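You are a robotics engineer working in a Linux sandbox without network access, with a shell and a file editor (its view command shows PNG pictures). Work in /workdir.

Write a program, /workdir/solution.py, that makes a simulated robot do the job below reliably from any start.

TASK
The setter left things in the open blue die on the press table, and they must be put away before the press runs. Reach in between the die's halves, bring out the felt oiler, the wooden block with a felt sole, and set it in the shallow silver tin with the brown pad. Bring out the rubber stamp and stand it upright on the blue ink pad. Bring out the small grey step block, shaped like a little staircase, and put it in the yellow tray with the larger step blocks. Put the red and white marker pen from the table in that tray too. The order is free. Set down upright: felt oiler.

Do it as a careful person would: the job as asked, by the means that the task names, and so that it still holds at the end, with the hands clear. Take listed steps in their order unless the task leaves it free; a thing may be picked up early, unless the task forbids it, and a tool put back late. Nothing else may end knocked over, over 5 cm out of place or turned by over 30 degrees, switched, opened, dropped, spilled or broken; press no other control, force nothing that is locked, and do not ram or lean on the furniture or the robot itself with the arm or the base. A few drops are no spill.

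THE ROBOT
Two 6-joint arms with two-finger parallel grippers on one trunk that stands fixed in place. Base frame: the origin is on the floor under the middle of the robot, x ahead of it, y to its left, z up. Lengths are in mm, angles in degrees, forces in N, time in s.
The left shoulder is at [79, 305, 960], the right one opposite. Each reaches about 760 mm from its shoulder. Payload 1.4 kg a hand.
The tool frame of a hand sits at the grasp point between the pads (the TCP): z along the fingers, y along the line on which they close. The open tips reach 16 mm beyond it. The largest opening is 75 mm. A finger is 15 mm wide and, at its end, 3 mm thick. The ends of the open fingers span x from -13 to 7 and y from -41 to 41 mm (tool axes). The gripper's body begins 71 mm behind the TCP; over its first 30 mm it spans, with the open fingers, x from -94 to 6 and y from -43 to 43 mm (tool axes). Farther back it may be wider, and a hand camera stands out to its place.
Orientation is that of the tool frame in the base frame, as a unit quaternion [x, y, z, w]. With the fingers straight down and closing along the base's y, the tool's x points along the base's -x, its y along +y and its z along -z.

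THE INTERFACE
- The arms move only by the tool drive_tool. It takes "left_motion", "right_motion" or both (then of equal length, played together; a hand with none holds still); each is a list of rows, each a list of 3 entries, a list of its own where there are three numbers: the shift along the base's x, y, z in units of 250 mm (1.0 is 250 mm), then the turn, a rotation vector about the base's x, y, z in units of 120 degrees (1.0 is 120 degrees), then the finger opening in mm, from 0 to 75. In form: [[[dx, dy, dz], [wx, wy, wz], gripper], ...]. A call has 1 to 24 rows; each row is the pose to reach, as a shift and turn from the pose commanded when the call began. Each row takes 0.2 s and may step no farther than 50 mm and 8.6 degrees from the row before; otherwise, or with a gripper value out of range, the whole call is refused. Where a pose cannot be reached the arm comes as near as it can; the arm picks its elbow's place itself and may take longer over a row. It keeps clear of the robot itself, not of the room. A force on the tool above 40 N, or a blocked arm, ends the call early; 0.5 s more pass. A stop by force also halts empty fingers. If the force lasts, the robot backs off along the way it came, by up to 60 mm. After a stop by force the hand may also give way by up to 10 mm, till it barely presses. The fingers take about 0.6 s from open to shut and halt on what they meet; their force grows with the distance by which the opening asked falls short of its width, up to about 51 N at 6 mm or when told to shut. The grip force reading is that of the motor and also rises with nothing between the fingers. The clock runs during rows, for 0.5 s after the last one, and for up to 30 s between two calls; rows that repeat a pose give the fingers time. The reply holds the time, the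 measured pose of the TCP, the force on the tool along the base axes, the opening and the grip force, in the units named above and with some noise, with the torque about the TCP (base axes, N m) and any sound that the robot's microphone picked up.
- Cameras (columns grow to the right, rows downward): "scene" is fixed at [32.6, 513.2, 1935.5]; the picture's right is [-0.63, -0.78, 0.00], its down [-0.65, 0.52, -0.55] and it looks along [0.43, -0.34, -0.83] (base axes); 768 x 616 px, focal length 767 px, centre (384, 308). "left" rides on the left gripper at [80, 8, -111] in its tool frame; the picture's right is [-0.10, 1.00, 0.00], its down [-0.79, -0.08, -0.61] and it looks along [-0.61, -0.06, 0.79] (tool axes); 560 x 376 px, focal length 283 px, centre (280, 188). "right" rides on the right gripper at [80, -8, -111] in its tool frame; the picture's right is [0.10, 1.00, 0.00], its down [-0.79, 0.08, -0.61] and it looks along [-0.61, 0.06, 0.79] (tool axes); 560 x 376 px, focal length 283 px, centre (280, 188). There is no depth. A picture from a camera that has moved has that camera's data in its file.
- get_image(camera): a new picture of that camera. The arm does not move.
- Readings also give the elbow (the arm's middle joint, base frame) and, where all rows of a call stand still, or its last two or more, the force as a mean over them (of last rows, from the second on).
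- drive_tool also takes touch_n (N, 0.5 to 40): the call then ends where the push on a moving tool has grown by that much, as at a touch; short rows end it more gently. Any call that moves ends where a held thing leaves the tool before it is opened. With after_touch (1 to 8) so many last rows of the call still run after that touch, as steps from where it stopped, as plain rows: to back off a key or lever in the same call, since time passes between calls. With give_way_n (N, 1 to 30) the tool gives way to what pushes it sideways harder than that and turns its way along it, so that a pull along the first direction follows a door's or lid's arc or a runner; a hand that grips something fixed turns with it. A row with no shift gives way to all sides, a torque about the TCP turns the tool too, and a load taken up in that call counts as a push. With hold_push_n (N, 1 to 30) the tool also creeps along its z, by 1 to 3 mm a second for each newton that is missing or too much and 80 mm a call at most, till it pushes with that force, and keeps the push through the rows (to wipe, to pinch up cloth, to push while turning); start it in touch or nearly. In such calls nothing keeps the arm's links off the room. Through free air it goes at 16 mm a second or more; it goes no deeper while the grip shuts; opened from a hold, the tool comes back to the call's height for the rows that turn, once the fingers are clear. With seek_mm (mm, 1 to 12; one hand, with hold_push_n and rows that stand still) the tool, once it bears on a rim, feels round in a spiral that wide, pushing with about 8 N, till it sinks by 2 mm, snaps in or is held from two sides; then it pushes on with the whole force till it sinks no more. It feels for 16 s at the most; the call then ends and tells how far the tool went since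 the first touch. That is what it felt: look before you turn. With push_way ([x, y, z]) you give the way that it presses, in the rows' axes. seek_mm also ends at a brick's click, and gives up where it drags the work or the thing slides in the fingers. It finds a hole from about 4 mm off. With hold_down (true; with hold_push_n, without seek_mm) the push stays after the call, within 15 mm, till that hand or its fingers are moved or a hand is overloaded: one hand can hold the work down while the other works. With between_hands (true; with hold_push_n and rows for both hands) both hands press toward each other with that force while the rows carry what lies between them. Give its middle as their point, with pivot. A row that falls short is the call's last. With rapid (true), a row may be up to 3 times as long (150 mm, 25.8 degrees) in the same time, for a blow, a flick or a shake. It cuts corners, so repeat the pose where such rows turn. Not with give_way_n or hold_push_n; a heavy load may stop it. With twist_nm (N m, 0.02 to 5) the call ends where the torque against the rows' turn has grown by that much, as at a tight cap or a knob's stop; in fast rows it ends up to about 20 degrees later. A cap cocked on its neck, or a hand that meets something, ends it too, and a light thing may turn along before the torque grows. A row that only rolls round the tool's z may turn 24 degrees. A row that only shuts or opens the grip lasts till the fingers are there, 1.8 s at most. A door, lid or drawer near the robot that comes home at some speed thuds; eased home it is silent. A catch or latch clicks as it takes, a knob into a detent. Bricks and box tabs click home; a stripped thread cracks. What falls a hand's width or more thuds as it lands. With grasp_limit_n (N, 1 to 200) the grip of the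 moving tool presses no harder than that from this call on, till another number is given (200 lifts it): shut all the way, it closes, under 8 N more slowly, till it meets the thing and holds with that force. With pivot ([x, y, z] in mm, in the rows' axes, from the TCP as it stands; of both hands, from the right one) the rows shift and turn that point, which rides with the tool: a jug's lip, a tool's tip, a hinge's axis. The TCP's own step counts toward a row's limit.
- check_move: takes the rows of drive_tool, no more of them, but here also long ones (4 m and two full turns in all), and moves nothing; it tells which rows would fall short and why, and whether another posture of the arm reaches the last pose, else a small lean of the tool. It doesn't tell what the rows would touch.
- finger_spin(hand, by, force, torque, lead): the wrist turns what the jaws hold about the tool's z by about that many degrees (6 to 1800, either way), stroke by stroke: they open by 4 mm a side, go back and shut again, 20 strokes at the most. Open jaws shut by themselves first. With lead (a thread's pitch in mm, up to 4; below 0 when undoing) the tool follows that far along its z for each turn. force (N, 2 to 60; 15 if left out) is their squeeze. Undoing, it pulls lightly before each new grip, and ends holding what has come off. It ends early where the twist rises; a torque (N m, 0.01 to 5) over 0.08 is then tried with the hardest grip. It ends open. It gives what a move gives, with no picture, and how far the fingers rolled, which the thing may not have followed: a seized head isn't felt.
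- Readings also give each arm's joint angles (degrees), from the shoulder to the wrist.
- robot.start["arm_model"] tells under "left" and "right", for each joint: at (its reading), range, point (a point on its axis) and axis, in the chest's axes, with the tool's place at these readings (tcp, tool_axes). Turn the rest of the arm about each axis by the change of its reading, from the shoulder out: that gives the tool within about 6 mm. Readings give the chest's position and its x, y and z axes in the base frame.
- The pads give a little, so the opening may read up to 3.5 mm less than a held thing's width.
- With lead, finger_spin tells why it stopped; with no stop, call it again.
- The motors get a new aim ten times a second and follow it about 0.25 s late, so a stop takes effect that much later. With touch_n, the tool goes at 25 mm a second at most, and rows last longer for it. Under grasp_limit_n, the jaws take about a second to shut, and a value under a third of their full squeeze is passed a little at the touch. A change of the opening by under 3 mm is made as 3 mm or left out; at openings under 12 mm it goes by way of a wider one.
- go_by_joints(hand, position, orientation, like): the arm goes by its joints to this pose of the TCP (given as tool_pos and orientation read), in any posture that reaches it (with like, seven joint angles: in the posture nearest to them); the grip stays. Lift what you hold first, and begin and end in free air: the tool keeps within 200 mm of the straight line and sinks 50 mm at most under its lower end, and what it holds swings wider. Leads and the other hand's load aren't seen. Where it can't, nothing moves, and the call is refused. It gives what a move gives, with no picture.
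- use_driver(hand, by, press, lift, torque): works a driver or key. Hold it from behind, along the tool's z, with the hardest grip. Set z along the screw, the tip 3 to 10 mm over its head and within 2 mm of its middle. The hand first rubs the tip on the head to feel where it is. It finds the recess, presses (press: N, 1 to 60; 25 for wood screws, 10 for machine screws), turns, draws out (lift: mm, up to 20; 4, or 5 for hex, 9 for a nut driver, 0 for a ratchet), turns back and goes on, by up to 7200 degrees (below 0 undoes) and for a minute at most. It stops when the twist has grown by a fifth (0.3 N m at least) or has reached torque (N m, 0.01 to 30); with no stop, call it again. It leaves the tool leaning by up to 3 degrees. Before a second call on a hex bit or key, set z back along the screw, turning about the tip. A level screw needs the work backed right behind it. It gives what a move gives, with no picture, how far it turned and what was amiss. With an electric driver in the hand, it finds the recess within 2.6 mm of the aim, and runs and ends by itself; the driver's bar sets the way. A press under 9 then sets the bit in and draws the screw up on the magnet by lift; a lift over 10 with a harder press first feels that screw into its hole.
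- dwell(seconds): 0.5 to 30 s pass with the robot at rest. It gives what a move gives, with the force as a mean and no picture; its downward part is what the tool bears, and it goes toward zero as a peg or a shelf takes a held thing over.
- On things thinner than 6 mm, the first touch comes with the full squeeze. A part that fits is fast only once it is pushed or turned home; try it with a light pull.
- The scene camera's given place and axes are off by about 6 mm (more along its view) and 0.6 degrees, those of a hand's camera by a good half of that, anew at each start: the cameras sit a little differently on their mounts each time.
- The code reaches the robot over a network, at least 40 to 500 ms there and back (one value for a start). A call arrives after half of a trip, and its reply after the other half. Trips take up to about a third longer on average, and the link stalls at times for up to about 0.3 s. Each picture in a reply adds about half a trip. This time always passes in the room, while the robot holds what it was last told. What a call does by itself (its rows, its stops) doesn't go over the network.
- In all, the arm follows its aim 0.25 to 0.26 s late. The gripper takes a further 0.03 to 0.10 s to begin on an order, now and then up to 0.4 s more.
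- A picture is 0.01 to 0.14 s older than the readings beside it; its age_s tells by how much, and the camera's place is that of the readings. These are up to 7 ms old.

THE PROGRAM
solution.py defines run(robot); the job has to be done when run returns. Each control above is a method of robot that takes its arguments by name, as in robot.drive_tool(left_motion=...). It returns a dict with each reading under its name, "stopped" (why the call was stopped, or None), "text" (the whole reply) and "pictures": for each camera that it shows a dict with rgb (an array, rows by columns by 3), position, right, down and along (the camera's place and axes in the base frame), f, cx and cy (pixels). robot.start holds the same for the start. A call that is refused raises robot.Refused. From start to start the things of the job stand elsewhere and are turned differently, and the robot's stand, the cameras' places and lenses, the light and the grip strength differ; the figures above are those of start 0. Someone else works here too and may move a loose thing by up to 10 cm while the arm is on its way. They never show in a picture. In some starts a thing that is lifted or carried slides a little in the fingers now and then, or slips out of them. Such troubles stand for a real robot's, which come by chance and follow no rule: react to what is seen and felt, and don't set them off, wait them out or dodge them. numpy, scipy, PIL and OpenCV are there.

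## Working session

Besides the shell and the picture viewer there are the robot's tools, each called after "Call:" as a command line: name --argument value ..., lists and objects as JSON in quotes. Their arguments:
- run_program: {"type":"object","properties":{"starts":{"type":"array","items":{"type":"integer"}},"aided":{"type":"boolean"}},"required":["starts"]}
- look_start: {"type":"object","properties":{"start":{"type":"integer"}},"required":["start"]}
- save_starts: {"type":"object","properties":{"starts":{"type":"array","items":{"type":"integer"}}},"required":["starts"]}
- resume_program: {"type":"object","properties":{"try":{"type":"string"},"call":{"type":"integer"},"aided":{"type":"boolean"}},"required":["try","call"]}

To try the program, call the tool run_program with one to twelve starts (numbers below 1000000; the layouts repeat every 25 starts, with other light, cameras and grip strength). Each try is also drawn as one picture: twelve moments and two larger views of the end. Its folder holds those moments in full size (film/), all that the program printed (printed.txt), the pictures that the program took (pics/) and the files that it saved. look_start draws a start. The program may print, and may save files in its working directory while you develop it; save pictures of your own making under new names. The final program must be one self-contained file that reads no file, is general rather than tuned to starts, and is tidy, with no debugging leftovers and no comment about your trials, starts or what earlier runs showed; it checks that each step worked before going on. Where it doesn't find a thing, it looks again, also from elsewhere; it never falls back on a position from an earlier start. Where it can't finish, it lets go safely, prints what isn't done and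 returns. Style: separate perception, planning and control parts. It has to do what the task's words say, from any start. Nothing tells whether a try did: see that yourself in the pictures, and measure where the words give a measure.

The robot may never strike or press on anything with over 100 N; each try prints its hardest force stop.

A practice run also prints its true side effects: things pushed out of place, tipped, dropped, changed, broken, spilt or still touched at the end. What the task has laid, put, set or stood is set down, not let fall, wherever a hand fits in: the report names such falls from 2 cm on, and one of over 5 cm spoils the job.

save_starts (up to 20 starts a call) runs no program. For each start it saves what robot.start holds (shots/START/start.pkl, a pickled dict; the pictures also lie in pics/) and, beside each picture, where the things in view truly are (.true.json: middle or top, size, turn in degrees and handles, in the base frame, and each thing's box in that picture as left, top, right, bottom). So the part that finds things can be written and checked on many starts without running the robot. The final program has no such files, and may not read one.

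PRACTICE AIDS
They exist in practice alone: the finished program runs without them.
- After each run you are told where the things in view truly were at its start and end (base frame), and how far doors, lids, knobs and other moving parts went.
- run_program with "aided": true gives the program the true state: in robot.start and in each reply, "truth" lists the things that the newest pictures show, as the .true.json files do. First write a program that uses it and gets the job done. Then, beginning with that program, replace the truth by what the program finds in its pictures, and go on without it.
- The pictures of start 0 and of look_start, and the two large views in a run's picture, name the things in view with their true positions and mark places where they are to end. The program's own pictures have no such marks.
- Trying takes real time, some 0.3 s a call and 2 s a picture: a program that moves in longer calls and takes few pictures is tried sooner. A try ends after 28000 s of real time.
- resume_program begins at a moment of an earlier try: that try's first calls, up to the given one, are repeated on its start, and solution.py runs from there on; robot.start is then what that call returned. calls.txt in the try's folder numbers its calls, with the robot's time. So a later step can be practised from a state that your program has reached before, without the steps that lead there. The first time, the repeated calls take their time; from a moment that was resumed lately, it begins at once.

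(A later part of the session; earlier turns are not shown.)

View /workdir/runs/023_start246/film.png

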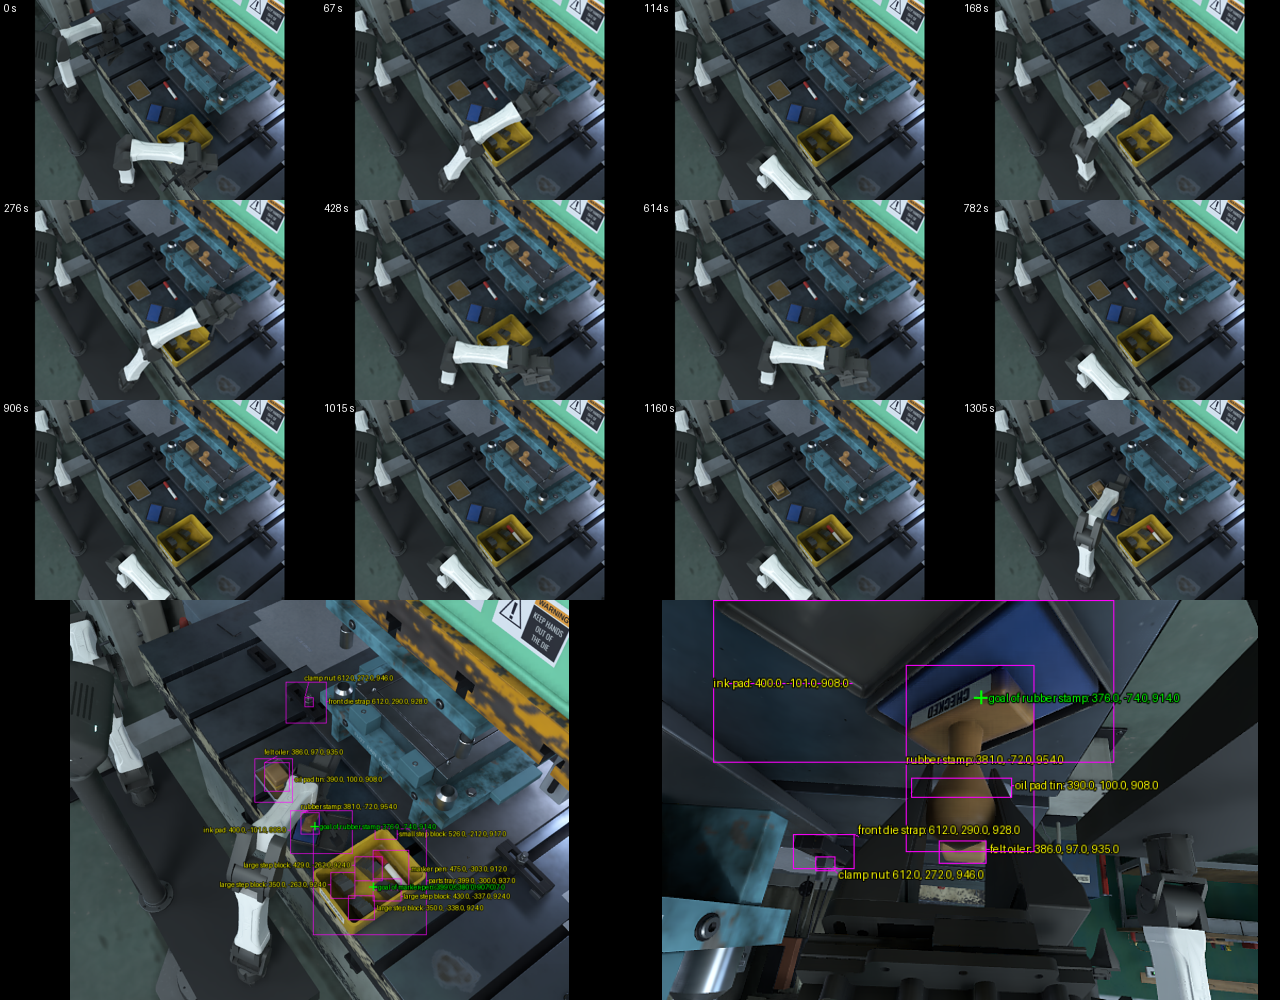

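```bash
cd /workdir; ls; wc -l src/*; cat src/70_task.py
```

```text
dev
m0.png
m1.png
m2.png
m3.png
pics
runs
shots
solution.py
src
start0
tab.py
    22 src/00_head.py
   266 src/10_geometry.py
   230 src/20_models.py
    76 src/30_kinematics.py
   352 src/40_perception.py
   241 src/45_search.py
   270 src/47_eyes.py
   317 src/50_planning.py
   195 src/60_control.py
   377 src/70_task.py
  2346 total


# ----------------------------------------------------------------------------
# The job
# ----------------------------------------------------------------------------

HOMES = {PEN: TRAY, BLOCK: TRAY, OILER: TIN, STAMP: INK_PAD}
PARKING_HEIGHT = TABLE_HEIGHT + 115
MOST_SETBACKS = 8
MOST_SLIDE = 35.0


def is_home(thing, home):
    """Whether a thing lies in the tray, or stands upright on the pad that is meant for it."""
    if home.shape is TRAY:
        return bool(within(thing.middle, home))
    pose, pad = home.pose.inverse() @ thing.pose, home.shape.solids[0]
    sole = pose.outward(thing.shape.corners[thing.shape.corners[:, 2] < 5])
    return bool(pose.R[2, 2] > 0.98 and abs(pose.p[2] - pad.high[2]) < 8
                and (np.abs(sole[:, :2]) < pad.high[:2] + 3).all())


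def level_pose(kind, pose, bodies):
    """The pose into which a thing settles when it is let go there."""
    rest = max((rest for rest, _ in kind.rests), key=lambda rest: rest.R[2] @ pose.R[2])
    middle, R = pose.outward(kind.middle), pose.R @ rest.R.T
    places = level_places(bodies)
    places = places[np.linalg.norm((places - middle)[:, :2], axis=1) < 30]
    bottom = pose.outward(kind.corners)[:, 2].min()
    level = places[np.abs(places[:, 2] - bottom).argmin(), 2] if len(places) else bottom
    return Pose([*middle[:2], level], about_z(heading(R[:, 0]))) @ rest


class Job:
    def __init__(self, robot):
        self.arms = [Arm(robot, side) for side in ("left", "right")]
        self.eyes = Eyes(robot, self.arms)
        self.room = self.planner = None

    # -- moving about

    def parking_joints(self, arm):
        """A posture with the hand swung out to the side, out of the scene camera's way."""
        yaw = 80 * arm.mirror
        place = (arm.linkage.points[0] + 250 * about_z(yaw)[:, 0]) * (1, 1, 0) + PARKING_HEIGHT * UP
        return arm.joints_for(Pose(place, pointing(5, yaw)))

    def travel(self, arm, joints):
        path = self.planner.route(arm, joints)
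        if path is None:
            raise Setback(f"there is no free way for the {arm.side} arm")
        arm.follow(path, 0.7 if arm.held else 1.0)

    def park(self, arms):
        for arm in arms:
            if not arm.parked:
                self.travel(arm, self.parking_joints(arm))
                arm.parked = True

    def go(self, arm, pose):
        """Bring a hand to a pose in free air, with the other arm out of its way."""
        self.park([other for other in self.arms if other is not arm])
        self.travel(arm, arm.joints_for(pose))
        arm.settle(pose, 12)

    # -- looking

    def prepare(self):
        """Swing the arms aside, learn how the cameras sit, and find the press."""
        for arm in self.arms:
            if arm.gap < FULL_OPENING - 2:
                arm.set_fingers(FULL_OPENING)
            if arm.pose.p[2] < PARKING_HEIGHT - 10:
                arm.slide(arm.pose.shifted((PARKING_HEIGHT - arm.pose.p[2]) * UP), pace=1.0)
            self.eyes.learn_mount(arm)
            arm.follow(np.linspace(arm.joints, self.parking_joints(arm), 20))
            arm.parked = True
            if arm.mount_quality < 0.7:
                self.eyes.learn_mount(arm)
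        if not any(self.eyes.find_press() for _ in range(3)):
            raise Setback("the press is not in view")
        self.room = self.eyes.room
        self.planner = Planner(self.room, self.arms)

    def survey(self):
        """Park the hands, check the places of all things in the scene picture and look for missing ones."""
        for arm in self.arms:
            for _ in range(3):
                try:
                    self.park([arm])
                except Setback:
                    with contextlib.suppress(Setback):
                        self.withdraw(arm)
        self.eyes.remember_scene([kind for kind in LOOSE if kind.key and kind not in self.room.things])

    def look_at(self, kind, lead):
        """Point a hand's camera at the lead's first place; gives the thing's match, None without a view."""
        views = self.planner.viewpoints(lead.places[0] + 15 * UP, kind)
        if not views:
            return None
        arm, pose = views[min(lead.side, len(views) - 1)]
        self.go(arm, pose)
        return self.eyes.look_from_hand(arm, [kind], lead).get(kind, NO_MATCH)

    def is_certain(self, kind, result, side=0):
        """Whether a match holds; a weak one has to be borne out from another side."""
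        if result.good and result.quality < (0.68 if kind.key else SURE):
            place = self.room.things[kind].middle - 15 * UP
            result = self.look_at(kind, Lead(place[None], side=side)) or result
        if not result.good:
            self.room.things.pop(kind, None)
        return result.good

    def tour(self, kind, lead):
        """Look at the places of a lead in their order; tells whether the thing was found."""
        places = lead.places
        for _ in range(lead.looks):
            if not len(places):
                break
            distances = np.linalg.norm(places - places[0], axis=1)
            result = self.look_at(kind, lead._replace(places=places[distances < 200]))
            if result and self.is_certain(kind, result, 1 - lead.side):
                return True
            places = self.eyes.unseen(places[distances > 40]) if result else places[distances > 80]
        return False

    def locate(self, kind):
        """Find a thing: where it should be, else by the scene camera, else on a tour."""
        room = self.room
        if kind in room.last_places:
            hints = [] if kind in room.dropped else [room.last_places[kind]]
        else:
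            hints = room.press.pose.outward(grid([95], (-100, 0, 100), [DIE_HEIGHT])) if kind in IN_DIE else []
        if any(self.tour(kind, Lead(room.unmistakable(kind, room.places_for(kind, hint, 200)))) for hint in hints):
            return
        self.park([arm for arm in self.arms if not arm.held])
        if self.is_certain(kind, self.eyes.look_over_scene([kind] if kind.key else []).get(kind, NO_MATCH)):
            return
        room.handled.add(kind)
        if not any(self.tour(kind, lead) for lead in self.eyes.leads(kind)):
            raise Hopeless(f"the {kind.name} is nowhere to be seen")

    # -- handling

    def aim(self, arm, kind, grip):
        """Bring the open hand before a thing, looking at it on the way; gives the pose to grip in."""
        planned = self.room.things[kind].pose
        tool, arm.opening = planned @ grip.pose, grip.opening
        seen = False
        for lookout in self.planner.lookouts(arm, self.room.things[kind], tool) + [None]:
            self.go(arm, backed_off(tool) if lookout is None else lookout)
            seen |= kind in self.eyes.look_from_hand(arm, [kind])
            if kind not in self.room.things or (lookout is None and not seen):
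                self.room.forget(kind)
                raise Setback(f"the {kind.name} is not where it was")
            pose = self.room.things[kind].pose
            distance, angle = planned.apart(pose)
            if distance > 20 or angle > 12:
                raise Setback(f"the {kind.name} lies otherwise than was planned for")
            tool = pose @ grip.pose
        return tool

    def pick(self, arm, kind, grip):
        """Take a thing with the given grip and draw it out into free air."""
        tool = self.aim(arm, kind, grip)
        arm.settle(backed_off(tool, 0.55))
        self.room.handled.add(kind)
        if kind is PEN:
            arm.settle(backed_off(tool, 0.14), 3)
            arm.lower(tool, 8)
        else:
            arm.settle(tool)
        note("grip", arm, kind, tool)
        arm.set_fingers(0, grasp_limit_n=kind.squeeze)
        log("  gap", arm.gap, grip.width)
        if not max(8, grip.width - 19) < arm.gap < grip.width + 19:
            self.room.forget(kind)
            raise Setback(f"the fingers missed the {kind.name}")
        tool = arm.pose
        self.room.vacated.append(self.room.things.pop(kind))
        self.room.dropped.discard(kind)
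        aimed = tool.inverse() @ self.room.vacated[-1].pose @ grip.pose
        arm.held = Body(kind, aimed.shifted(-aimed.p[1] * LEFT) @ grip.hold.inverse())
        arm.lift(12)
        arm.settle(backed_off(tool), 10)

    def placing(self, arm, goals, wish=None):
        """The best tool pose at which the held thing rests at one of the goals, with its set."""
        nods = np.array([0, -4, 4, -8, 8])
        grips = arm.held.pose.inverse() @ Pose(R=turns(LEFT, nods))
        for places in (places for places in goals if len(places.poses)):
            if wish is not None:
                distance, angle = (wish @ arm.held.pose).apart(places.poses)
                places = places._replace(costs=places.costs + np.minimum((distance + angle) / 6, 14))
            for option in self.planner.placings(arm, arm.held.shape, grips, (nods / 2) ** 2, places, arm.gap):
                log("  placing", places.free, round(option.cost, 1), option.place.p, nods[option.grip], arm.joints_for(option.place @ grips[option.grip]))
                return option.place @ grips[option.grip], places
        return None, None

    def descend(self, arm, tool, hover):
        """Lower the held thing until it bears; gives how far above the tool's aim that is."""
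        arm.settle(tool.shifted(hover * UP), 4)
        with contextlib.suppress(Blocked):
            arm.settle(tool.shifted((hover - 42) * UP))
            arm.lower(tool, 14)
            arm.ease_off()
        return arm.pose.p[2] - tool.p[2]

    def put_down(self, arm, find_goals, look):
        """Carry the held thing over one of the goals, look again, and set it down.

        If it bears too early it may have slid, so it is raised and looked at once more.
        Tells whether there was a place for it.
        """
        kind, allowance = arm.held.shape, 0
        tool, places = self.placing(arm, find_goals())
        for _ in range(5):
            if tool is None:
                return False
            self.go(arm, tool.shifted(places.hover * UP))
            look()
            before, (tool, places) = tool, self.placing(arm, find_goals(), tool)
            if tool is not None and np.less(before.apart(tool), (30, 20)).all():
                if self.descend(arm, tool, places.hover) < max(places.drop, allowance):
                    self.release(arm)
                    return True
                log("  early", arm.pose.p[2] - tool.p[2])
                arm.lift(25)
                allowance = MOST_SLIDE
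        raise Setback(f"the {kind.name} does not come to rest in its place")

    def release(self, arm):
        kind, tool = arm.held.shape, arm.pose
        note("release", arm, kind, arm.pose)
        self.room.put(kind, level_pose(kind, tool @ arm.held.pose, self.room.bodies()))
        arm.held = None
        arm.set_fingers(min(FULL_OPENING, arm.gap + RELEASE_PLAY + 3))
        arm.slide(backed_off(tool), pace=0.45)
        arm.set_fingers(FULL_OPENING)

    def carry_home(self, arm):
        """Set the held thing down in its home and look at it; tells whether the grip allowed that."""
        kind = arm.held.shape
        home = HOMES[kind]

        def look():
            if home not in self.eyes.look_from_hand(arm, [home]):
                self.room.forget(home)
                self.locate(home)

        if not self.put_down(arm, lambda: self.planner.goals(kind, home), look):
            return False
        if home is TRAY:
            self.eyes.look_from_hand(arm)
        elif kind not in self.eyes.look_from_hand(arm, [kind]):
            self.room.forget(kind)
        return True

    def carry_aside(self, arm, wish):
        """Set the held thing down on the free table, as like the wished pose as may be."""
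        kind = arm.held.shape

        def goals():
            places = self.planner.waysides(kind, wish.p)
            distance, angle = wish.apart(places.poses)
            places = places._replace(costs=places.costs + distance / 15 + angle / 8)
            return [places, places._replace(free=14, drop=30)]

        def look():
            self.eyes.look_from_hand(arm)
            self.eyes.look_over_scene()

        if not self.put_down(arm, goals, look):
            raise Setback(f"there is no room to set the {kind.name} down")

    def withdraw(self, arm):
        """Draw a hand that is among the things back into free air."""
        if not arm.held and arm.opening < 10:
            arm.set_fingers(min(FULL_OPENING, arm.gap + 30))
        if arm.pose.p[2] < TABLE_HEIGHT + 80 or not self.planner.is_free(arm, arm.pose, 12):
            for pose in (backed_off(arm.pose), arm.pose.shifted(50 * UP), backed_off(arm.pose, 0.5)):
                if np.isfinite(strain(arm, arm.joints_for(pose))):
                    arm.slide(pose)
                    break
        if not arm.held and arm.opening < FULL_OPENING:
            arm.set_fingers(FULL_OPENING)

    # -- the steps of the job

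    def is_done(self, kind):
        things = self.room.things
        return kind in things and HOMES[kind] in things and is_home(things[kind], things[HOMES[kind]])

    def advance(self, kind):
        """Take the next step that brings a thing nearer to its home; what is still held comes first."""
        holder = next((arm for arm in self.arms if arm.held), None)
        home = HOMES[holder.held.shape if holder else kind]
        if home not in self.room.things:
            self.locate(home)
        elif holder:
            if not self.carry_home(holder):
                self.carry_aside(holder, Pose(self.room.things[home].pose.p))
        elif kind not in self.room.things:
            self.locate(kind)
        else:
            self.fetch(kind, home)

    def fetch(self, kind, home):
        """Pick a thing up; if no grip leads straight to its home, leave it on the table for a better one."""
        move, stops = self.planner.next_move(kind, home)
        if not move:
            self.room.forget(kind)
            raise Setback(f"no grip brings the {kind.name} to the {home.name}")
        log("PLAN", kind.name, stops, move.arm.side, round(move.cost, 1), move.place.p,
            move.arm.joints_for(self.room.things[kind].pose @ move.grip.pose), move.arm.joints_for(move.place @ move.grip.hold))
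        self.pick(move.arm, kind, move.grip)
        if stops:
            self.carry_aside(move.arm, move.place)

    def put_away(self, kind):
        """Bring one thing to its home, over stops on the table where one grip won't do."""
        setbacks = 0
        for _ in range(MOST_SETBACKS + 10):
            if self.is_done(kind) or setbacks > MOST_SETBACKS:
                break
            try:
                self.advance(kind)
            except Setback as setback:
                print(f"Setback: {setback}.")
                log("SETBACK", setback)
                setbacks += MOST_SETBACKS / 2 if isinstance(setback, Hopeless) else 1
                self.recover(kind)
        self.empty_hands()
        log("RESULT", kind.name, self.is_done(kind))

    def recover(self, kind):
        for arm in self.arms:
            if not arm.parked:
                with contextlib.suppress(Setback):
                    self.withdraw(arm)
            if arm.lost_at is not None:
                self.room.last_places[kind], arm.lost_at = self.planner.below(arm.lost_at), None
                self.room.dropped.add(kind)

    def empty_hands(self):
        """Set down whatever is still held, wherever that can be done."""
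        for arm in self.arms:
            for _ in range(2):
                if arm.held:
                    with contextlib.suppress(Setback):
                        self.carry_aside(arm, Pose(self.planner.below(arm.pose.p)))
            if arm.held:
                with contextlib.suppress(Setback):
                    arm.lower(arm.pose.shifted((TABLE_HEIGHT - arm.pose.p[2]) * UP), 0)
                    arm.ease_off()
                with contextlib.suppress(Setback):
                    if arm.held:
                        self.release(arm)


def run(robot):
    job = Job(robot)
    try:
        job.prepare()
    except Setback as setback:
        print(f"Nothing is done: {setback}.")
        return
    job.survey()
    for kind in CARRIED * 2:
        if not job.is_done(kind):
            job.put_away(kind)
            job.survey()
    left = [kind for kind in CARRIED if not job.is_done(kind)]
    for kind in left:
        print(f"Not done: the {kind.name} is not in its place, the {HOMES[kind].name}.")
    if not left:
        print("All four things are put away.")
```

```bash
cd /workdir; cat src/47_eyes.py src/50_planning.py
```

```text
# ----------------------------------------------------------------------------
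# Perception: keeping track of the room from picture to picture
# ----------------------------------------------------------------------------

MOST_BLOCKS = 6
CHANGED = 0.14

# Places at which to look for a thing, the likeliest first; how many looks they are worth,
# from which of the sides, and how much a match there is favoured.
Lead = namedtuple("Lead", "places looks side credit", defaults=[1, 0, 0.0])


class Room:
    """What is known of the press and the loose things.

    Things that were handled may have tipped over; dropped ones are not found again yet,
    and strays were found at another place than they were left.
    """

    def __init__(self, press):
        self.press, self.things, self.blocks = press, {}, []
        self.handled, self.dropped, self.strays = set(), set(), set()
        self.last_places, self.vacated = {}, []

    def bodies(self, without=None):
        return [self.press, *self.blocks,
                *[body for kind, body in self.things.items() if kind is not without]]

    def put(self, kind, pose):
        """Note where a thing is; what lies in the tray goes along with it."""
        if kind is TRAY and TRAY in self.things:
            tray = self.things[TRAY]
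            for body in self.bodies(TRAY)[1:]:
                if within(body.middle, tray):
                    body.pose = pose @ tray.pose.inverse() @ body.pose
        self.things[kind] = Body(kind, pose)

    def forget(self, kind):
        if kind in self.things:
            self.last_places[kind] = self.things.pop(kind).middle

    def places_for(self, kind, near=None, reach=np.inf):
        """The places on which a thing can lie, those nearest to a point first."""
        places = level_places(self.bodies(kind) if kind in CARRIED else [self.press])
        if kind not in CARRIED:
            places = places[places[:, 2] < TABLE_HEIGHT + 5]
        elif kind in IN_DIE and kind not in self.handled:
            places = places[places[:, 2] > TABLE_HEIGHT + DIE_HEIGHT / 2]
        if near is None:
            return places
        distances = np.linalg.norm(places - near, axis=1)
        return places[np.argsort(distances)[:(distances < reach).sum()]]

    def unmistakable(self, kind, places):
        """The places without those where a large step block could be taken for the small one."""
        if kind is BLOCK and TRAY in self.things:
            return places[~within(places, self.things[TRAY])]
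        return places


class Eyes:
    """Takes the pictures and keeps the room and the arms' errors up to date from them."""

    def __init__(self, robot, arms):
        self.robot, self.arms = robot, arms
        self.room = self.scene_camera = self.newest_picture = self.memory = None

    def _take(self, camera):
        if self.newest_picture:
            self.newest_picture.unload()
        return Picture(self.robot.get_image(camera=camera)["pictures"][camera])

    def learn_mount(self, arm):
        """Find where the camera truly sits on the hand, from the open fingers that it sees."""
        arm.rest(1.0)
        picture = self._take(arm.side)
        arm.stated_mount = arm.linkage.forward(arm.reading).inverse() @ picture.camera
        camera = Guess.around(arm.stated_mount, [3, 3, 4.5, 0.35, 0.35, 0.35], arm.stated_mount.R)
        picture.camera = camera.pose
        fingers = Outline.of_lines(FINGER_LINES * (1, arm.mirror, 1))
        fit = Fit(picture, camera, [fingers])
        fit.coarse()
        fit.fine()
        quality = fingers.contrast(picture)
        log("mount", arm.side, camera.value, round(quality, 2))
        if quality > arm.mount_quality:
            arm.mount, arm.mount_quality = camera.pose, quality

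    def scene_picture(self):
        picture = self._take("scene")
        picture.camera = self.scene_camera or picture.camera
        for arm in self.arms:
            middles, radii = arm.balls_at(arm.joints, arm.balls())
            for middle, radius in zip(middles, radii + 10):
                if picture.depth(middle) > 100:
                    picture.cover(middle + radius * about_z(np.arange(0, 360, 45))[:, 0]
                                  @ picture.camera.R.T, 0)
        return picture

    def find_press(self):
        picture = self.scene_picture()
        press = find_press(picture)
        if press:
            self.room, self.scene_camera = Room(press), picture.camera
        return press is not None

    def look_over_scene(self, wanted=()):
        """Check the known things in the scene picture and look for the wanted ones."""
        picture = self.newest_picture = self.scene_picture()
        seen = self._recognise(picture, wanted, faint=(BLOCK,))
        if TRAY in seen:
            self._find_blocks(picture, TRAY in wanted)
        return seen

    def remember_scene(self, wanted=()):
        """Look over the scene and keep the picture, to tell later what has changed."""
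        self.look_over_scene(wanted)
        self.memory, self.room.vacated = (self.newest_picture, dict(self.room.things)), []

    def leads(self, kind):
        """Where to look for a thing: where the scene has changed, where its camera can't see, elsewhere."""
        room, picture, (earlier, then) = self.room, self.scene_picture(), self.memory
        places = room.places_for(kind, room.last_places.get(kind, room.press.pose.p))
        middles = places + 14 * UP
        seen = picture.sees(middles, room.bodies(kind)) & earlier.shows(middles)
        change = picture.changes(earlier, middles) * seen * np.linspace(1, 0.5, len(places))
        moved = [bodies[other] for other in then for bodies in (then, room.things) if other in room.things
                 and max(then[other].pose.apart(room.things[other].pose)) > 10]
        for body in room.vacated + moved:
            picture.cover(body.corners, 5)
        seen &= picture.shows(middles)
        change[~seen] *= 0.2
        spots = []
        while change.max() > CHANGED and len(spots) < 4:
            distances = np.linalg.norm(places - places[change.argmax()], axis=1)
            log("  spot", places[change.argmax()], round(change.max(), 2))
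            spots.append(Lead(places[np.argsort(distances)[:(distances < 60).sum()]],
                              credit=EXPECTED * seen[change.argmax()]))
            change[distances < 60] = 0
        return (spots[:2] + [spot._replace(side=1) for spot in spots[:1] if spot.credit] + spots[2:]
                + [Lead(room.unmistakable(kind, each), 6) for each in (places[~seen], places)])

    def unseen(self, places):
        """The places that the last picture from a hand did not show well."""
        picture = self.newest_picture
        seen = (picture.sees(places + 14 * UP, self.room.bodies()) & (picture.depth(places) < 400)
                & (steepness(picture, places) > 2 * GRAZING))
        return places[~seen]

    def look_from_hand(self, arm, wanted=(), lead=None):
        """Check and look for things with a hand's camera, which also tells where the hand truly is."""
        for _ in range(2):
            picture = self.newest_picture = self._take(arm.side)
            if arm.note_camera(picture.camera) < 1.5:
                break
        picture.camera = arm.mount
        hand = Body(hand_shape(arm.gap, arm.mirror), Pose())
        if arm.held:
            grip = in_hand(picture, arm.held, hand)
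            log("  grip", round(grip.quality, 2), round(grip.share, 2), *arm.held.pose.inverse().offset(grip.pose.inverse()))
            if grip.quality > 0.55 and grip.share > 0.3:
                arm.held = Body(arm.held.shape, grip.pose)
        for body in filter(None, (hand, arm.held)):
            for solid in body.shape.solids:
                picture.cover(body.pose.outward(solid.points), 3)

        room, camera = self.room, arm.camera_guess()
        registered = self._register(picture, camera)
        seen, guesses = self._recognise(picture, wanted, lead=lead), {}
        for kind, result in seen.items():
            guesses[kind] = Guess.around(result.pose, [20, 20, 0.4, 0, 0, 10])
            guesses[kind].value[2] = result.rise
        outlines = [Outline.of_shape(picture, kind, guess, room.bodies(kind)) for kind, guess in guesses.items()]
        if registered:
            outlines.append(Outline.of_shape(picture, PRESS, Guess(room.press.pose), room.bodies()[1:], 500))
        if sum(map(len, outlines)) > 20:
            covariance = Fit(picture, camera, outlines).fine((3, 3, 2))
            arm.correct(camera.value, covariance[:len(camera.value), :len(camera.value)])
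            for kind, guess in guesses.items():
                room.put(kind, guess.pose.shifted(-guess.value[2] * UP))
        if TRAY in seen:
            self._find_blocks(picture, TRAY in wanted)
        trace(picture, self.room, arm, registered, seen)
        return seen

    def _register(self, picture, camera):
        """Correct a hand camera's pose by the press; tells whether that worked."""
        press, *others = self.room.bodies()
        picture.camera = camera.pose
        for stage in (Fit.coarse, Fit.fine):
            outline = Outline.of_shape(picture, PRESS, Guess(press.pose), others)
            if len(outline) < 40:
                break
            stage(Fit(picture, camera, [outline]))
        else:
            log("  register", round(outline.quality(picture), 2), len(outline), camera.value)
            if outline.quality(picture) > 0.45:
                return True
        camera.value = 0 * camera.value
        picture.camera = camera.pose
        return False

    def _recognise(self, picture, wanted, faint=(), lead=None):
        """The matches of the kinds that the picture shows, each noted at its place.

        A thing that is plainly no longer at its place, and is found nowhere else, is forgotten.
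        One without a key paint stands out less, so it gets the benefit of the doubt.
        """
        room, seen = self.room, {}
        for kind in LOOSE:
            known, screens = room.things.get(kind), room.bodies(kind)
            if kind is TRAY:
                screens = [body for body in screens if not (known and within(body.middle, known))]
            result, missed = NO_MATCH, kind in wanted
            if known:
                result = match(picture, kind, known.pose, screens)
                result = result._replace(quality=result.quality + EXPECTED * (1 if kind.key else 1.7))
                steep = steepness(picture, known.middle) > 0.5
                gone = kind.key and steep and result.share > 0.7 and result.quality < 0.55
                missed = gone or (missed and result.share > 0.3)
                if missed and result.quality < SURE:
                    result = best_of(result, match(picture, kind, known.pose, screens, 13.0))
                missed = missed and (kind.key or result.quality < GOOD - 0.1)
            if missed and not result.good:
                log("  miss", kind.name, round(result.quality, 2), round(result.share, 2))
                result = self._search(picture, kind, screens, None if known or kind.key else lead)
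            if result.good and kind is OILER and kind in room.strays:
                result = result._replace(pose=with_felt_side(picture, result.pose, screens))
            if known and result.share or kind in wanted:
                log("  see", kind.name, round(result.quality, 2), round(result.share, 2))
            if result.good and (kind not in faint or result.quality > SURE):
                room.put(kind, result.pose)
                seen[kind] = result
            elif missed and kind not in faint:
                room.forget(kind)
        return seen

    def _search(self, picture, kind, screens, lead):
        """Look for a thing where the lead says, else around its known place, else everywhere."""
        room = self.room
        around = (room.things[kind].middle, 150) if kind in room.things else ()
        lead = lead or Lead(room.unmistakable(kind, room.places_for(kind, *around)))
        count = 6 if kind.key else 36
        result = search(picture, kind, lead.places, screens, kind.rests[:1], count)
        if kind in room.handled:
            room.strays.add(kind)
            if result.quality < SURE and len(kind.rests) > 1:
                tipped = search(picture, kind, lead.places, screens, kind.rests[1:], count // 2 + 1)
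                if tipped.worth > result.worth + 0.05 * (kind not in room.dropped):
                    result = tipped
        return result._replace(quality=result.quality + lead.credit)

    def _find_blocks(self, picture, look_for_more):
        room = self.room
        for block in room.blocks:
            result = match(picture, LARGE_BLOCK, block.pose,
                           [body for body in room.bodies() if body is not block])
            if result.good:
                block.pose = result.pose
        for _ in range(MOST_BLOCKS - len(room.blocks) if look_for_more else 0):
            screens = room.bodies()
            places = level_places(screens[1:], 8.0)
            places = places[within(places, room.things[TRAY])]
            result = search(picture, LARGE_BLOCK, places, screens, LARGE_BLOCK.rests, 3)
            log("  large", round(result.quality, 2), round(result.share, 2))
            if not result.good:
                break
            room.blocks.append(Body(LARGE_BLOCK, result.pose))


# ----------------------------------------------------------------------------
# Planning: where to look from, how to grip, where to set down and which way to go
# ----------------------------------------------------------------------------

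# Places to set a thing down: its poses and their costs; the heights over them from which it is
# lowered, down to which the hand has to be free, and at which it may be let go; the hand's lean.
Places = namedtuple("Places", "poses costs hover free drop lean", defaults=[55, 0, 12, 40])
Grip = namedtuple("Grip", "pose hold width cost opening")
Option = namedtuple("Option", "cost arm grip place")
RELEASE_PLAY = 12.0


def pointing(pitch, yaw):
    """The tool's orientation, raised by pitch from straight down and turned by yaw."""
    return about_z(yaw) @ turns(LEFT, 180 - np.asarray(pitch, float))


def levelness(tool):
    """1 for a hand that points level with its camera under it, 0 for one far from that."""
    return ramp(-tool.R[..., 2, 0], 0.75, 0.95)


def backed_off(tool, share=1.0):
    """The pose from which the hand comes to a grip, and to which it withdraws.

    A level hand also nods there, unless it is high up: that lifts the camera under it.
    """
    low = 1 - ramp(tool.p[..., 2] - TABLE_HEIGHT - DIE_HEIGHT, 20, 45)
    return Pose(tool.p + share * (26 * UP - 60 * tool.R[..., 2]),
                tool.R @ turns(LEFT, 12 * min(share, 1) * levelness(tool) * low))


def raised(tool, height):
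    """The pose to which a thing is lifted; a level hand tips up and back, which needs no more reach."""
< truncated lines 306-319 >
... (margin.min(-1) > 3) & (elbow > 27) & (np.abs(swing - 90) < 66) & (np.abs(base) < 110)
    cost = (3 * np.exp(-margin.clip(0) / 7).sum(-1) + 6 * np.exp((27 - elbow) / 9)
            + ((swing - 90) / 40) ** 2 + (roll / 110) ** 2)
    return np.where(fine, cost, np.inf)


def leeway(middles, radii, bodies):
    """How far each ball stays from the bodies, beyond what it has to."""
    points = middles.reshape(-1, 3)
    gaps = np.min([body.distance(points, 80.0) for body in bodies + [STAND]], axis=0)
    return gaps.reshape(middles.shape[:-1]) - radii - 8 * ramp(radii, 3, 20)


def clearances(arm, joints, hand, bodies):
    return leeway(*arm.balls_at(joints, hand), bodies)


def crowding(slack, radii):
    """The cost of the balls' leeway; without end where one has none."""
    weights = 1.2 + 3 * ramp(radii, 12, 21)
    return np.where(slack.min(-1) > -0.5, np.exp(-slack.clip(0) / 7) @ weights, np.inf)


def thinned(costs, most):
    """The indices of the finite costs, lowest first; of too many, the higher ones are left out more often."""
    order = np.argsort(costs)[:np.isfinite(costs).sum()]
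    if len(order) <= most:
        return order
    shares = np.linspace(0, 1, most)
    return order[(shares * most + shares ** 2 * (len(order) - 1 - most)).astype(int)]


def cheapest(arm, tools, costs, passing, hand, bodies):
    """The tool poses that the arm can take and pass, best first, as (cost, index)."""
    if not len(tools):
        return
    costs = costs + np.concatenate([strain(arm, arm.joints_for(batch)) for batch in batches(tools, 8000)])
    few, bounds = hand[::-5], np.full(len(costs), np.inf)
    for batch in batches(thinned(costs, 30000), 3000):
        middles = passing(tools[batch])[0].outward(few[:, :3])
        bounds[batch] = costs[batch] + 2.5 * crowding(leeway(middles, few[:, 3], bodies), few[:, 3])
    ready = []
    for slack, batch in enumerate(batches(thinned(bounds, 3000), 100), start=4):
        while ready and ready[0][0] < bounds[batch[0]] + slack:
            yield heapq.heappop(ready)
        joints = np.stack([arm.joints_for(poses) for poses in passing(tools[batch])], 1)
        strains = strain(arm, joints)
        fine = np.isfinite(strains).all(1)
        if fine.any():
            middles, radii = arm.balls_at(joints[fine], hand)
            totals = (costs[batch[fine]] + strains[fine].max(1) - strains[fine, 0]
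                      + crowding(leeway(middles, radii, bodies).min(1), radii))
            for total, index in zip(totals, batch[fine]):
                if np.isfinite(total):
                    heapq.heappush(ready, (total, index))
    yield from sorted(ready)


class FloorMap:
    """How far each point of a level surface is from its rim and from what stands on it."""

    CELL, CORNER, CELLS = 2.0, np.array([100.0, -1300.0]), (1300, 500)

    def __init__(self, bodies, level):
        free = np.zeros(self.CELLS, np.uint8)
        parts = [(body.pose.outward(solid.points), solid) for body in bodies for solid in body.shape.solids]
        for points, solid in sorted(parts, key=lambda part: part[0][:, 2].max()):
            top = points[:, 2].max()
            if top > level - 2.5 and points[:, 2].min() < level + 130:
                cv2.fillConvexPoly(free, cv2.convexHull(self._cells(points)),
                                   int(top < level + 2.5 and solid.paint != "black"))
        self.room = cv2.distanceTransform(free, cv2.DIST_L2, 3) * self.CELL

    def _cells(self, points):
        cells = ((points[..., :2] - self.CORNER) / self.CELL).round()
        return cells.astype(np.int32)

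    def room_at(self, points):
        cells = self._cells(points).clip(0, np.array(self.CELLS[::-1]) - 1)
        return self.room[cells[..., 1], cells[..., 0]]


class Planner:
    def __init__(self, room, arms):
        self.room, self.arms = room, arms

    @staticmethod
    def _free_places(kind, bodies, points, rests, least, wanted):
        """Poses at the points that leave some room around the thing, and their costs."""
        floor = FloorMap(bodies, points.p[0, 2])
        points = points[floor.room_at(points.p) > least + 8]
        poses, costs = [], []
        for (rest, cost), yaw in itertools.product(rests, range(0, 360, 15)):
            trials = points @ (Pose(R=about_z(yaw)) @ rest)
            clearance = floor.room_at(trials.outward(kind.skin)).min(-1)
            poses.append(trials[clearance > least])
            costs.append(cost + 10 * np.exp((least - clearance[clearance > least]) / wanted))
        return Pose.joined(poses), np.concatenate(costs)

    def goals(self, kind, home):
        """Sets of places at which a thing counts as put away in its home, the best set first."""
        body = self.room.things[home]
        if home is not TRAY:
            yaws = grid((0, 180) if home is INK_PAD else (0, 90, 180, 270), (-16, -8, 0, 8, 16))
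            costs = (yaws[:, 1] / 8) ** 2 + 4 * (yaws[:, 0] % 180 > 0)
            return [Places(body.pose @ Pose(home.solids[0].high * UP, about_z(yaws.sum(1))), costs)]
        rests = [kind.resting_on(sole) for sole in turns(AHEAD, np.arange(-120, 121, 10)) @ DOWN]
        rests += [rest for rest, _ in kind.rests[3:]]
        heights = np.array([rest.outward(kind.middle)[2] for rest in rests])
        rests = list(zip(rests, heights - heights.min()))
        floor, anywhere = (
            self._free_places(kind, bodies, body.pose @ Pose(grid(xs, ys, [4])), rests, 2, 6)
            for bodies, xs, ys in ((self.room.bodies(kind), range(-66, 67, 6), range(-96, 97, 4)),
                                   ([body], range(-40, 41, 20), range(-60, 61, 20))))
        return ([Places(*floor, hover=88, free=free, drop=42) for free in (10, 21, 32)]
                + [Places(*anywhere, hover=100, free=46, drop=58)])

    def waysides(self, kind, near):
        """Free places on the table at which a thing can be left for another grip."""
        points = grid(TABLE_EDGE + np.array([50, 65, 80, 110, 150, 190]), range(-900, 901, 15), [0])
        rests = [(rest, 12 * (rest.R[2, 2] < 0.9)) for rest, _ in kind.rests]
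        poses, costs = self._free_places(kind, self.room.bodies(kind), self.room.press.pose @ Pose(points),
                                         rests, 8, 12)
        return Places(poses, costs + np.linalg.norm(poses.p - near, axis=1) / 100, lean=110)

    def is_free(self, arm, pose, margin=5.0):
        """Whether the arm can take the pose with some room to spare."""
        joints = arm.joints_for(pose)
        return bool(np.isfinite(strain(arm, joints))
                    and clearances(arm, joints, arm.balls(), self.room.bodies()).min() > margin)

    def below(self, point):
        """Where a thing that falls from the point comes to lie."""
        places = level_places([self.room.press])
        places = places[places[:, 2] < max(point[2], TABLE_HEIGHT + 5)]
        return places[np.linalg.norm((places - point)[:, :2], axis=1).argmin()] + 15 * UP

    def picks(self, arm, thing, grips, most):
        """The best of the grips with which the arm can take the thing, or None."""
        tools = thing.pose @ grips.poses
        picks = list(itertools.islice(cheapest(
            arm, tools, grips.costs + 10 * ramp(tools.R[:, 2, 2], 0, 0.2), pick_poses,
            hand_balls(grips.opening), self.room.bodies(thing.shape)), most))
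        if not picks:
            return None
        costs, chosen = map(np.array, zip(*picks))
        return chosen_grips(grips, chosen)._replace(costs=costs)

    def placings(self, arm, kind, grips, costs, places, width):
        """The ways to set a thing down with any of the grips, best first."""
        def passing(tool):
            low = tool.shifted(places.free * UP)
            return [low, backed_off(low, 0.3), backed_off(low, 0.6), backed_off(low),
                    low.shifted(places.hover * 0.4 * UP), tool.shifted(places.hover * UP)]

        down = -np.einsum("pk,gk->pg", places.poses.R[:, 2], grips.R[..., 2])
        near = np.linalg.norm(places.poses.p - arm.linkage.points[0], axis=1)[:, None] < 720
        place, grip = np.nonzero((down > np.cos(np.radians(places.lean))) & near)
        totals = costs[grip] + places.costs[place] + 8 * (1 - down[place, grip])
        kept = thinned(totals, 120000)
        place, grip = place[kept], grip[kept]
        for cost, k in cheapest(arm, places.poses[place] @ grips[grip], totals[kept], passing,
                                hand_balls(min(FULL_OPENING, width + RELEASE_PLAY)), self.room.bodies(kind)):
            yield Option(cost, arm, grip[k], places.poses[place[k]])

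    def _options(self, thing, grips, places):
        """The ways to bring the thing to one of the places in one grip, best first."""
        def with_arm(arm):
            picks = self.picks(arm, thing, grips, 150 if len(places.poses) < 100 else 36)
            if picks:
                for option in self.placings(arm, thing.shape, picks.holds, picks.costs, places, picks.widths.max()):
                    yield option._replace(grip=Grip(*chosen_grips(picks, option.grip)))

        return heapq.merge(*map(with_arm, self.arms), key=lambda option: option.cost)

    def first_move(self, thing, grips, goals, stops):
        """The first grip of a way to the goals with so many stops on the table, or None."""
        if not stops:
            return next((option for places in goals for option in self._options(thing, grips, places)), None)
        kind, tried, plans = thing.shape, [], []
        for option in self._options(thing, grips, self.waysides(kind, goals[-1].poses.p.mean(0))):
            if any(far < 70 and angle < 35 for far, angle in map(option.place.apart, tried)):
                continue
            tried.append(option.place)
            rest = self.first_move(Body(kind, option.place), kind.grips[0], goals, stops - 1)
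            if rest:
                plans.append(option._replace(cost=option.cost + rest.cost))
            if len(plans) >= (4 if stops == 1 else 1) or len(tried) >= 16:
                break
        return min(plans, key=lambda option: option.cost, default=None)

    def next_move(self, kind, home):
        """The first grip of the plainest way to a thing's home and its number of stops, or None."""
        goals = self.goals(kind, home)
        for grips, stops in itertools.product(kind.grips, range(3)):
            move = self.first_move(self.room.things[kind], grips, goals, stops)
            if move:
                return move, stops
        return None, 0

    def lookouts(self, arm, thing, tool):
        """At most one free pose well before a grip, with as much of the thing in view as may be."""
        share, nod, sink = grid((2.0, 1.5), (0, 8, 16, 24), (0, 20, 40)).T
        poses = Pose.joined([backed_off(tool, each) for each in share]) @ Pose(R=turns(LEFT, nod))
        poses = poses.shifted(-(sink * levelness(tool))[:, None] * UP)
        cameras = poses @ arm.mount
        sights = cameras.inverse().outward(thing.corners)
        unseen = (np.abs(sights[..., :2]) > sights[..., 2:] * (0.85, 0.56)).any(-1)
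        unseen = np.mean(unseen | [self.room.press.entry(eye, thing.corners + 3 * UP) < 1 for eye in cameras.p], -1)
        flat = 1 - ramp(unit(cameras.p - thing.pose.p)[:, 2], 0.05, 0.2)
        ranked = cheapest(arm, poses, 30 * unseen + 10 * flat + nod / 8 + sink / 20 - 4 * share,
                          lambda pose: [pose], hand_balls(FULL_OPENING), self.room.bodies())
        return [poses[k] for _, k in itertools.islice(ranked, 1)]

    def viewpoints(self, target, ignoring):
        """Poses from which a hand's camera sees the point from different sides, best first, as (arm, pose)."""
        options, screens = [], self.room.bodies(ignoring)
        spots = target + np.vstack([np.eye(3), -np.eye(3)]) * (20, 20, 10)
        for arm in [arm for arm in self.arms if arm.held] or self.arms:
            pitch, yaw, distance = grid(range(-15, 80, 5), range(-90, 91, 15), range(210, 380, 32)).T
            R = pointing(pitch, yaw + heading(target - arm.linkage.points[0]))
            sight = R @ arm.mount.R @ unit(np.array([0, -0.33, 1]))
            eyes = target - distance[:, None] * sight
            tools = Pose(eyes - R @ arm.mount.p, R)
            hidden = np.mean([np.min([body.entry(spot, eyes) for body in screens], 0) < 1 for spot in spots], 0)
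            costs = (2 / np.maximum(-sight[:, 2], 0.05) + np.abs(distance - 240) / 30
                     + 6 * arm.parked + np.abs(yaw) / 30 + 30 * hidden)
            ranked = cheapest(arm, tools, costs, lambda tool: [tool, tool.shifted(-15 * UP)],
                              arm.balls(), self.room.bodies())
            options += [(cost, sight[k], arm, tools[k]) for cost, k in itertools.islice(ranked, 100)]
        views = []
        for option in sorted(options, key=lambda option: option[0]):
            if all(option[1] @ view[1] < 0.95 for view in views):
                views.append(option)
        return [view[2:] for view in views]

    def route(self, arm, goal):
        """A smooth, free path of joint angles from the arm's posture to the goal, or None."""
        start, hand, bodies = arm.joints, arm.balls(), self.room.bodies()
        random = np.random.default_rng(0)
        t = np.linspace(0, 1, 31)[:, None]
        line = start + t * (goal - start)
        bows = np.hstack([3 * t * (1 - t) ** 2, 3 * t ** 2 * (1 - t)])
        ends = clearances(arm, line[[0, -1]], hand, bodies)
        best = (np.inf, None)
        for spread, count in ((0, 1), (10, 30), (22, 40), (22, 40), (40, 60), (40, 60), (40, 60)):
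            bends = random.normal(size=(count, 2, 6)) + random.normal(size=(count, 1, 6))
            paths = line + bows @ (bends * spread * (0.5, 0.8, 0.8, 0.8, 0.3, 0.3))
            worst = strain(arm, paths[:, 2:-2]).max(1)
            paths = paths[np.isfinite(worst) | (spread == 0)]
            if not len(paths):
                continue
            tools = arm.pose_at(paths)
            gone = np.linalg.norm(np.diff(tools.p, axis=1, prepend=tools.p[:, :1]), axis=2).cumsum(1)[..., None]
            wanted = np.minimum(np.minimum(ends[0] + 0.2 * gone, ends[1] + 0.2 * (gone[:, -1:] - gone)), 22)
            slack = clearances(arm, paths, hand, bodies)
            short = (wanted - slack).max((1, 2)).clip(0)
            costs = gone[:, -1, 0] / 40 + short + np.abs(paths - line).max((1, 2)) / 10
            if arm.held:
                beyond = TABLE_EDGE + 50 - self.room.press.pose.inward(tools.p)[..., 0]
                costs += beyond.max(1).clip(0) / 5 + tools.p[..., 2].mean(1) / 12
            costs[(slack < np.minimum(wanted - 2, 5)).any((1, 2))] = np.inf
            k = costs.argmin()
            if costs[k] < best[0]:
                best = (costs[k], paths[k], short[k])
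            if best[1] is not None and best[2] < (3 if spread < 20 else 8) and (spread or not arm.held):
                break
        return best[1]
```

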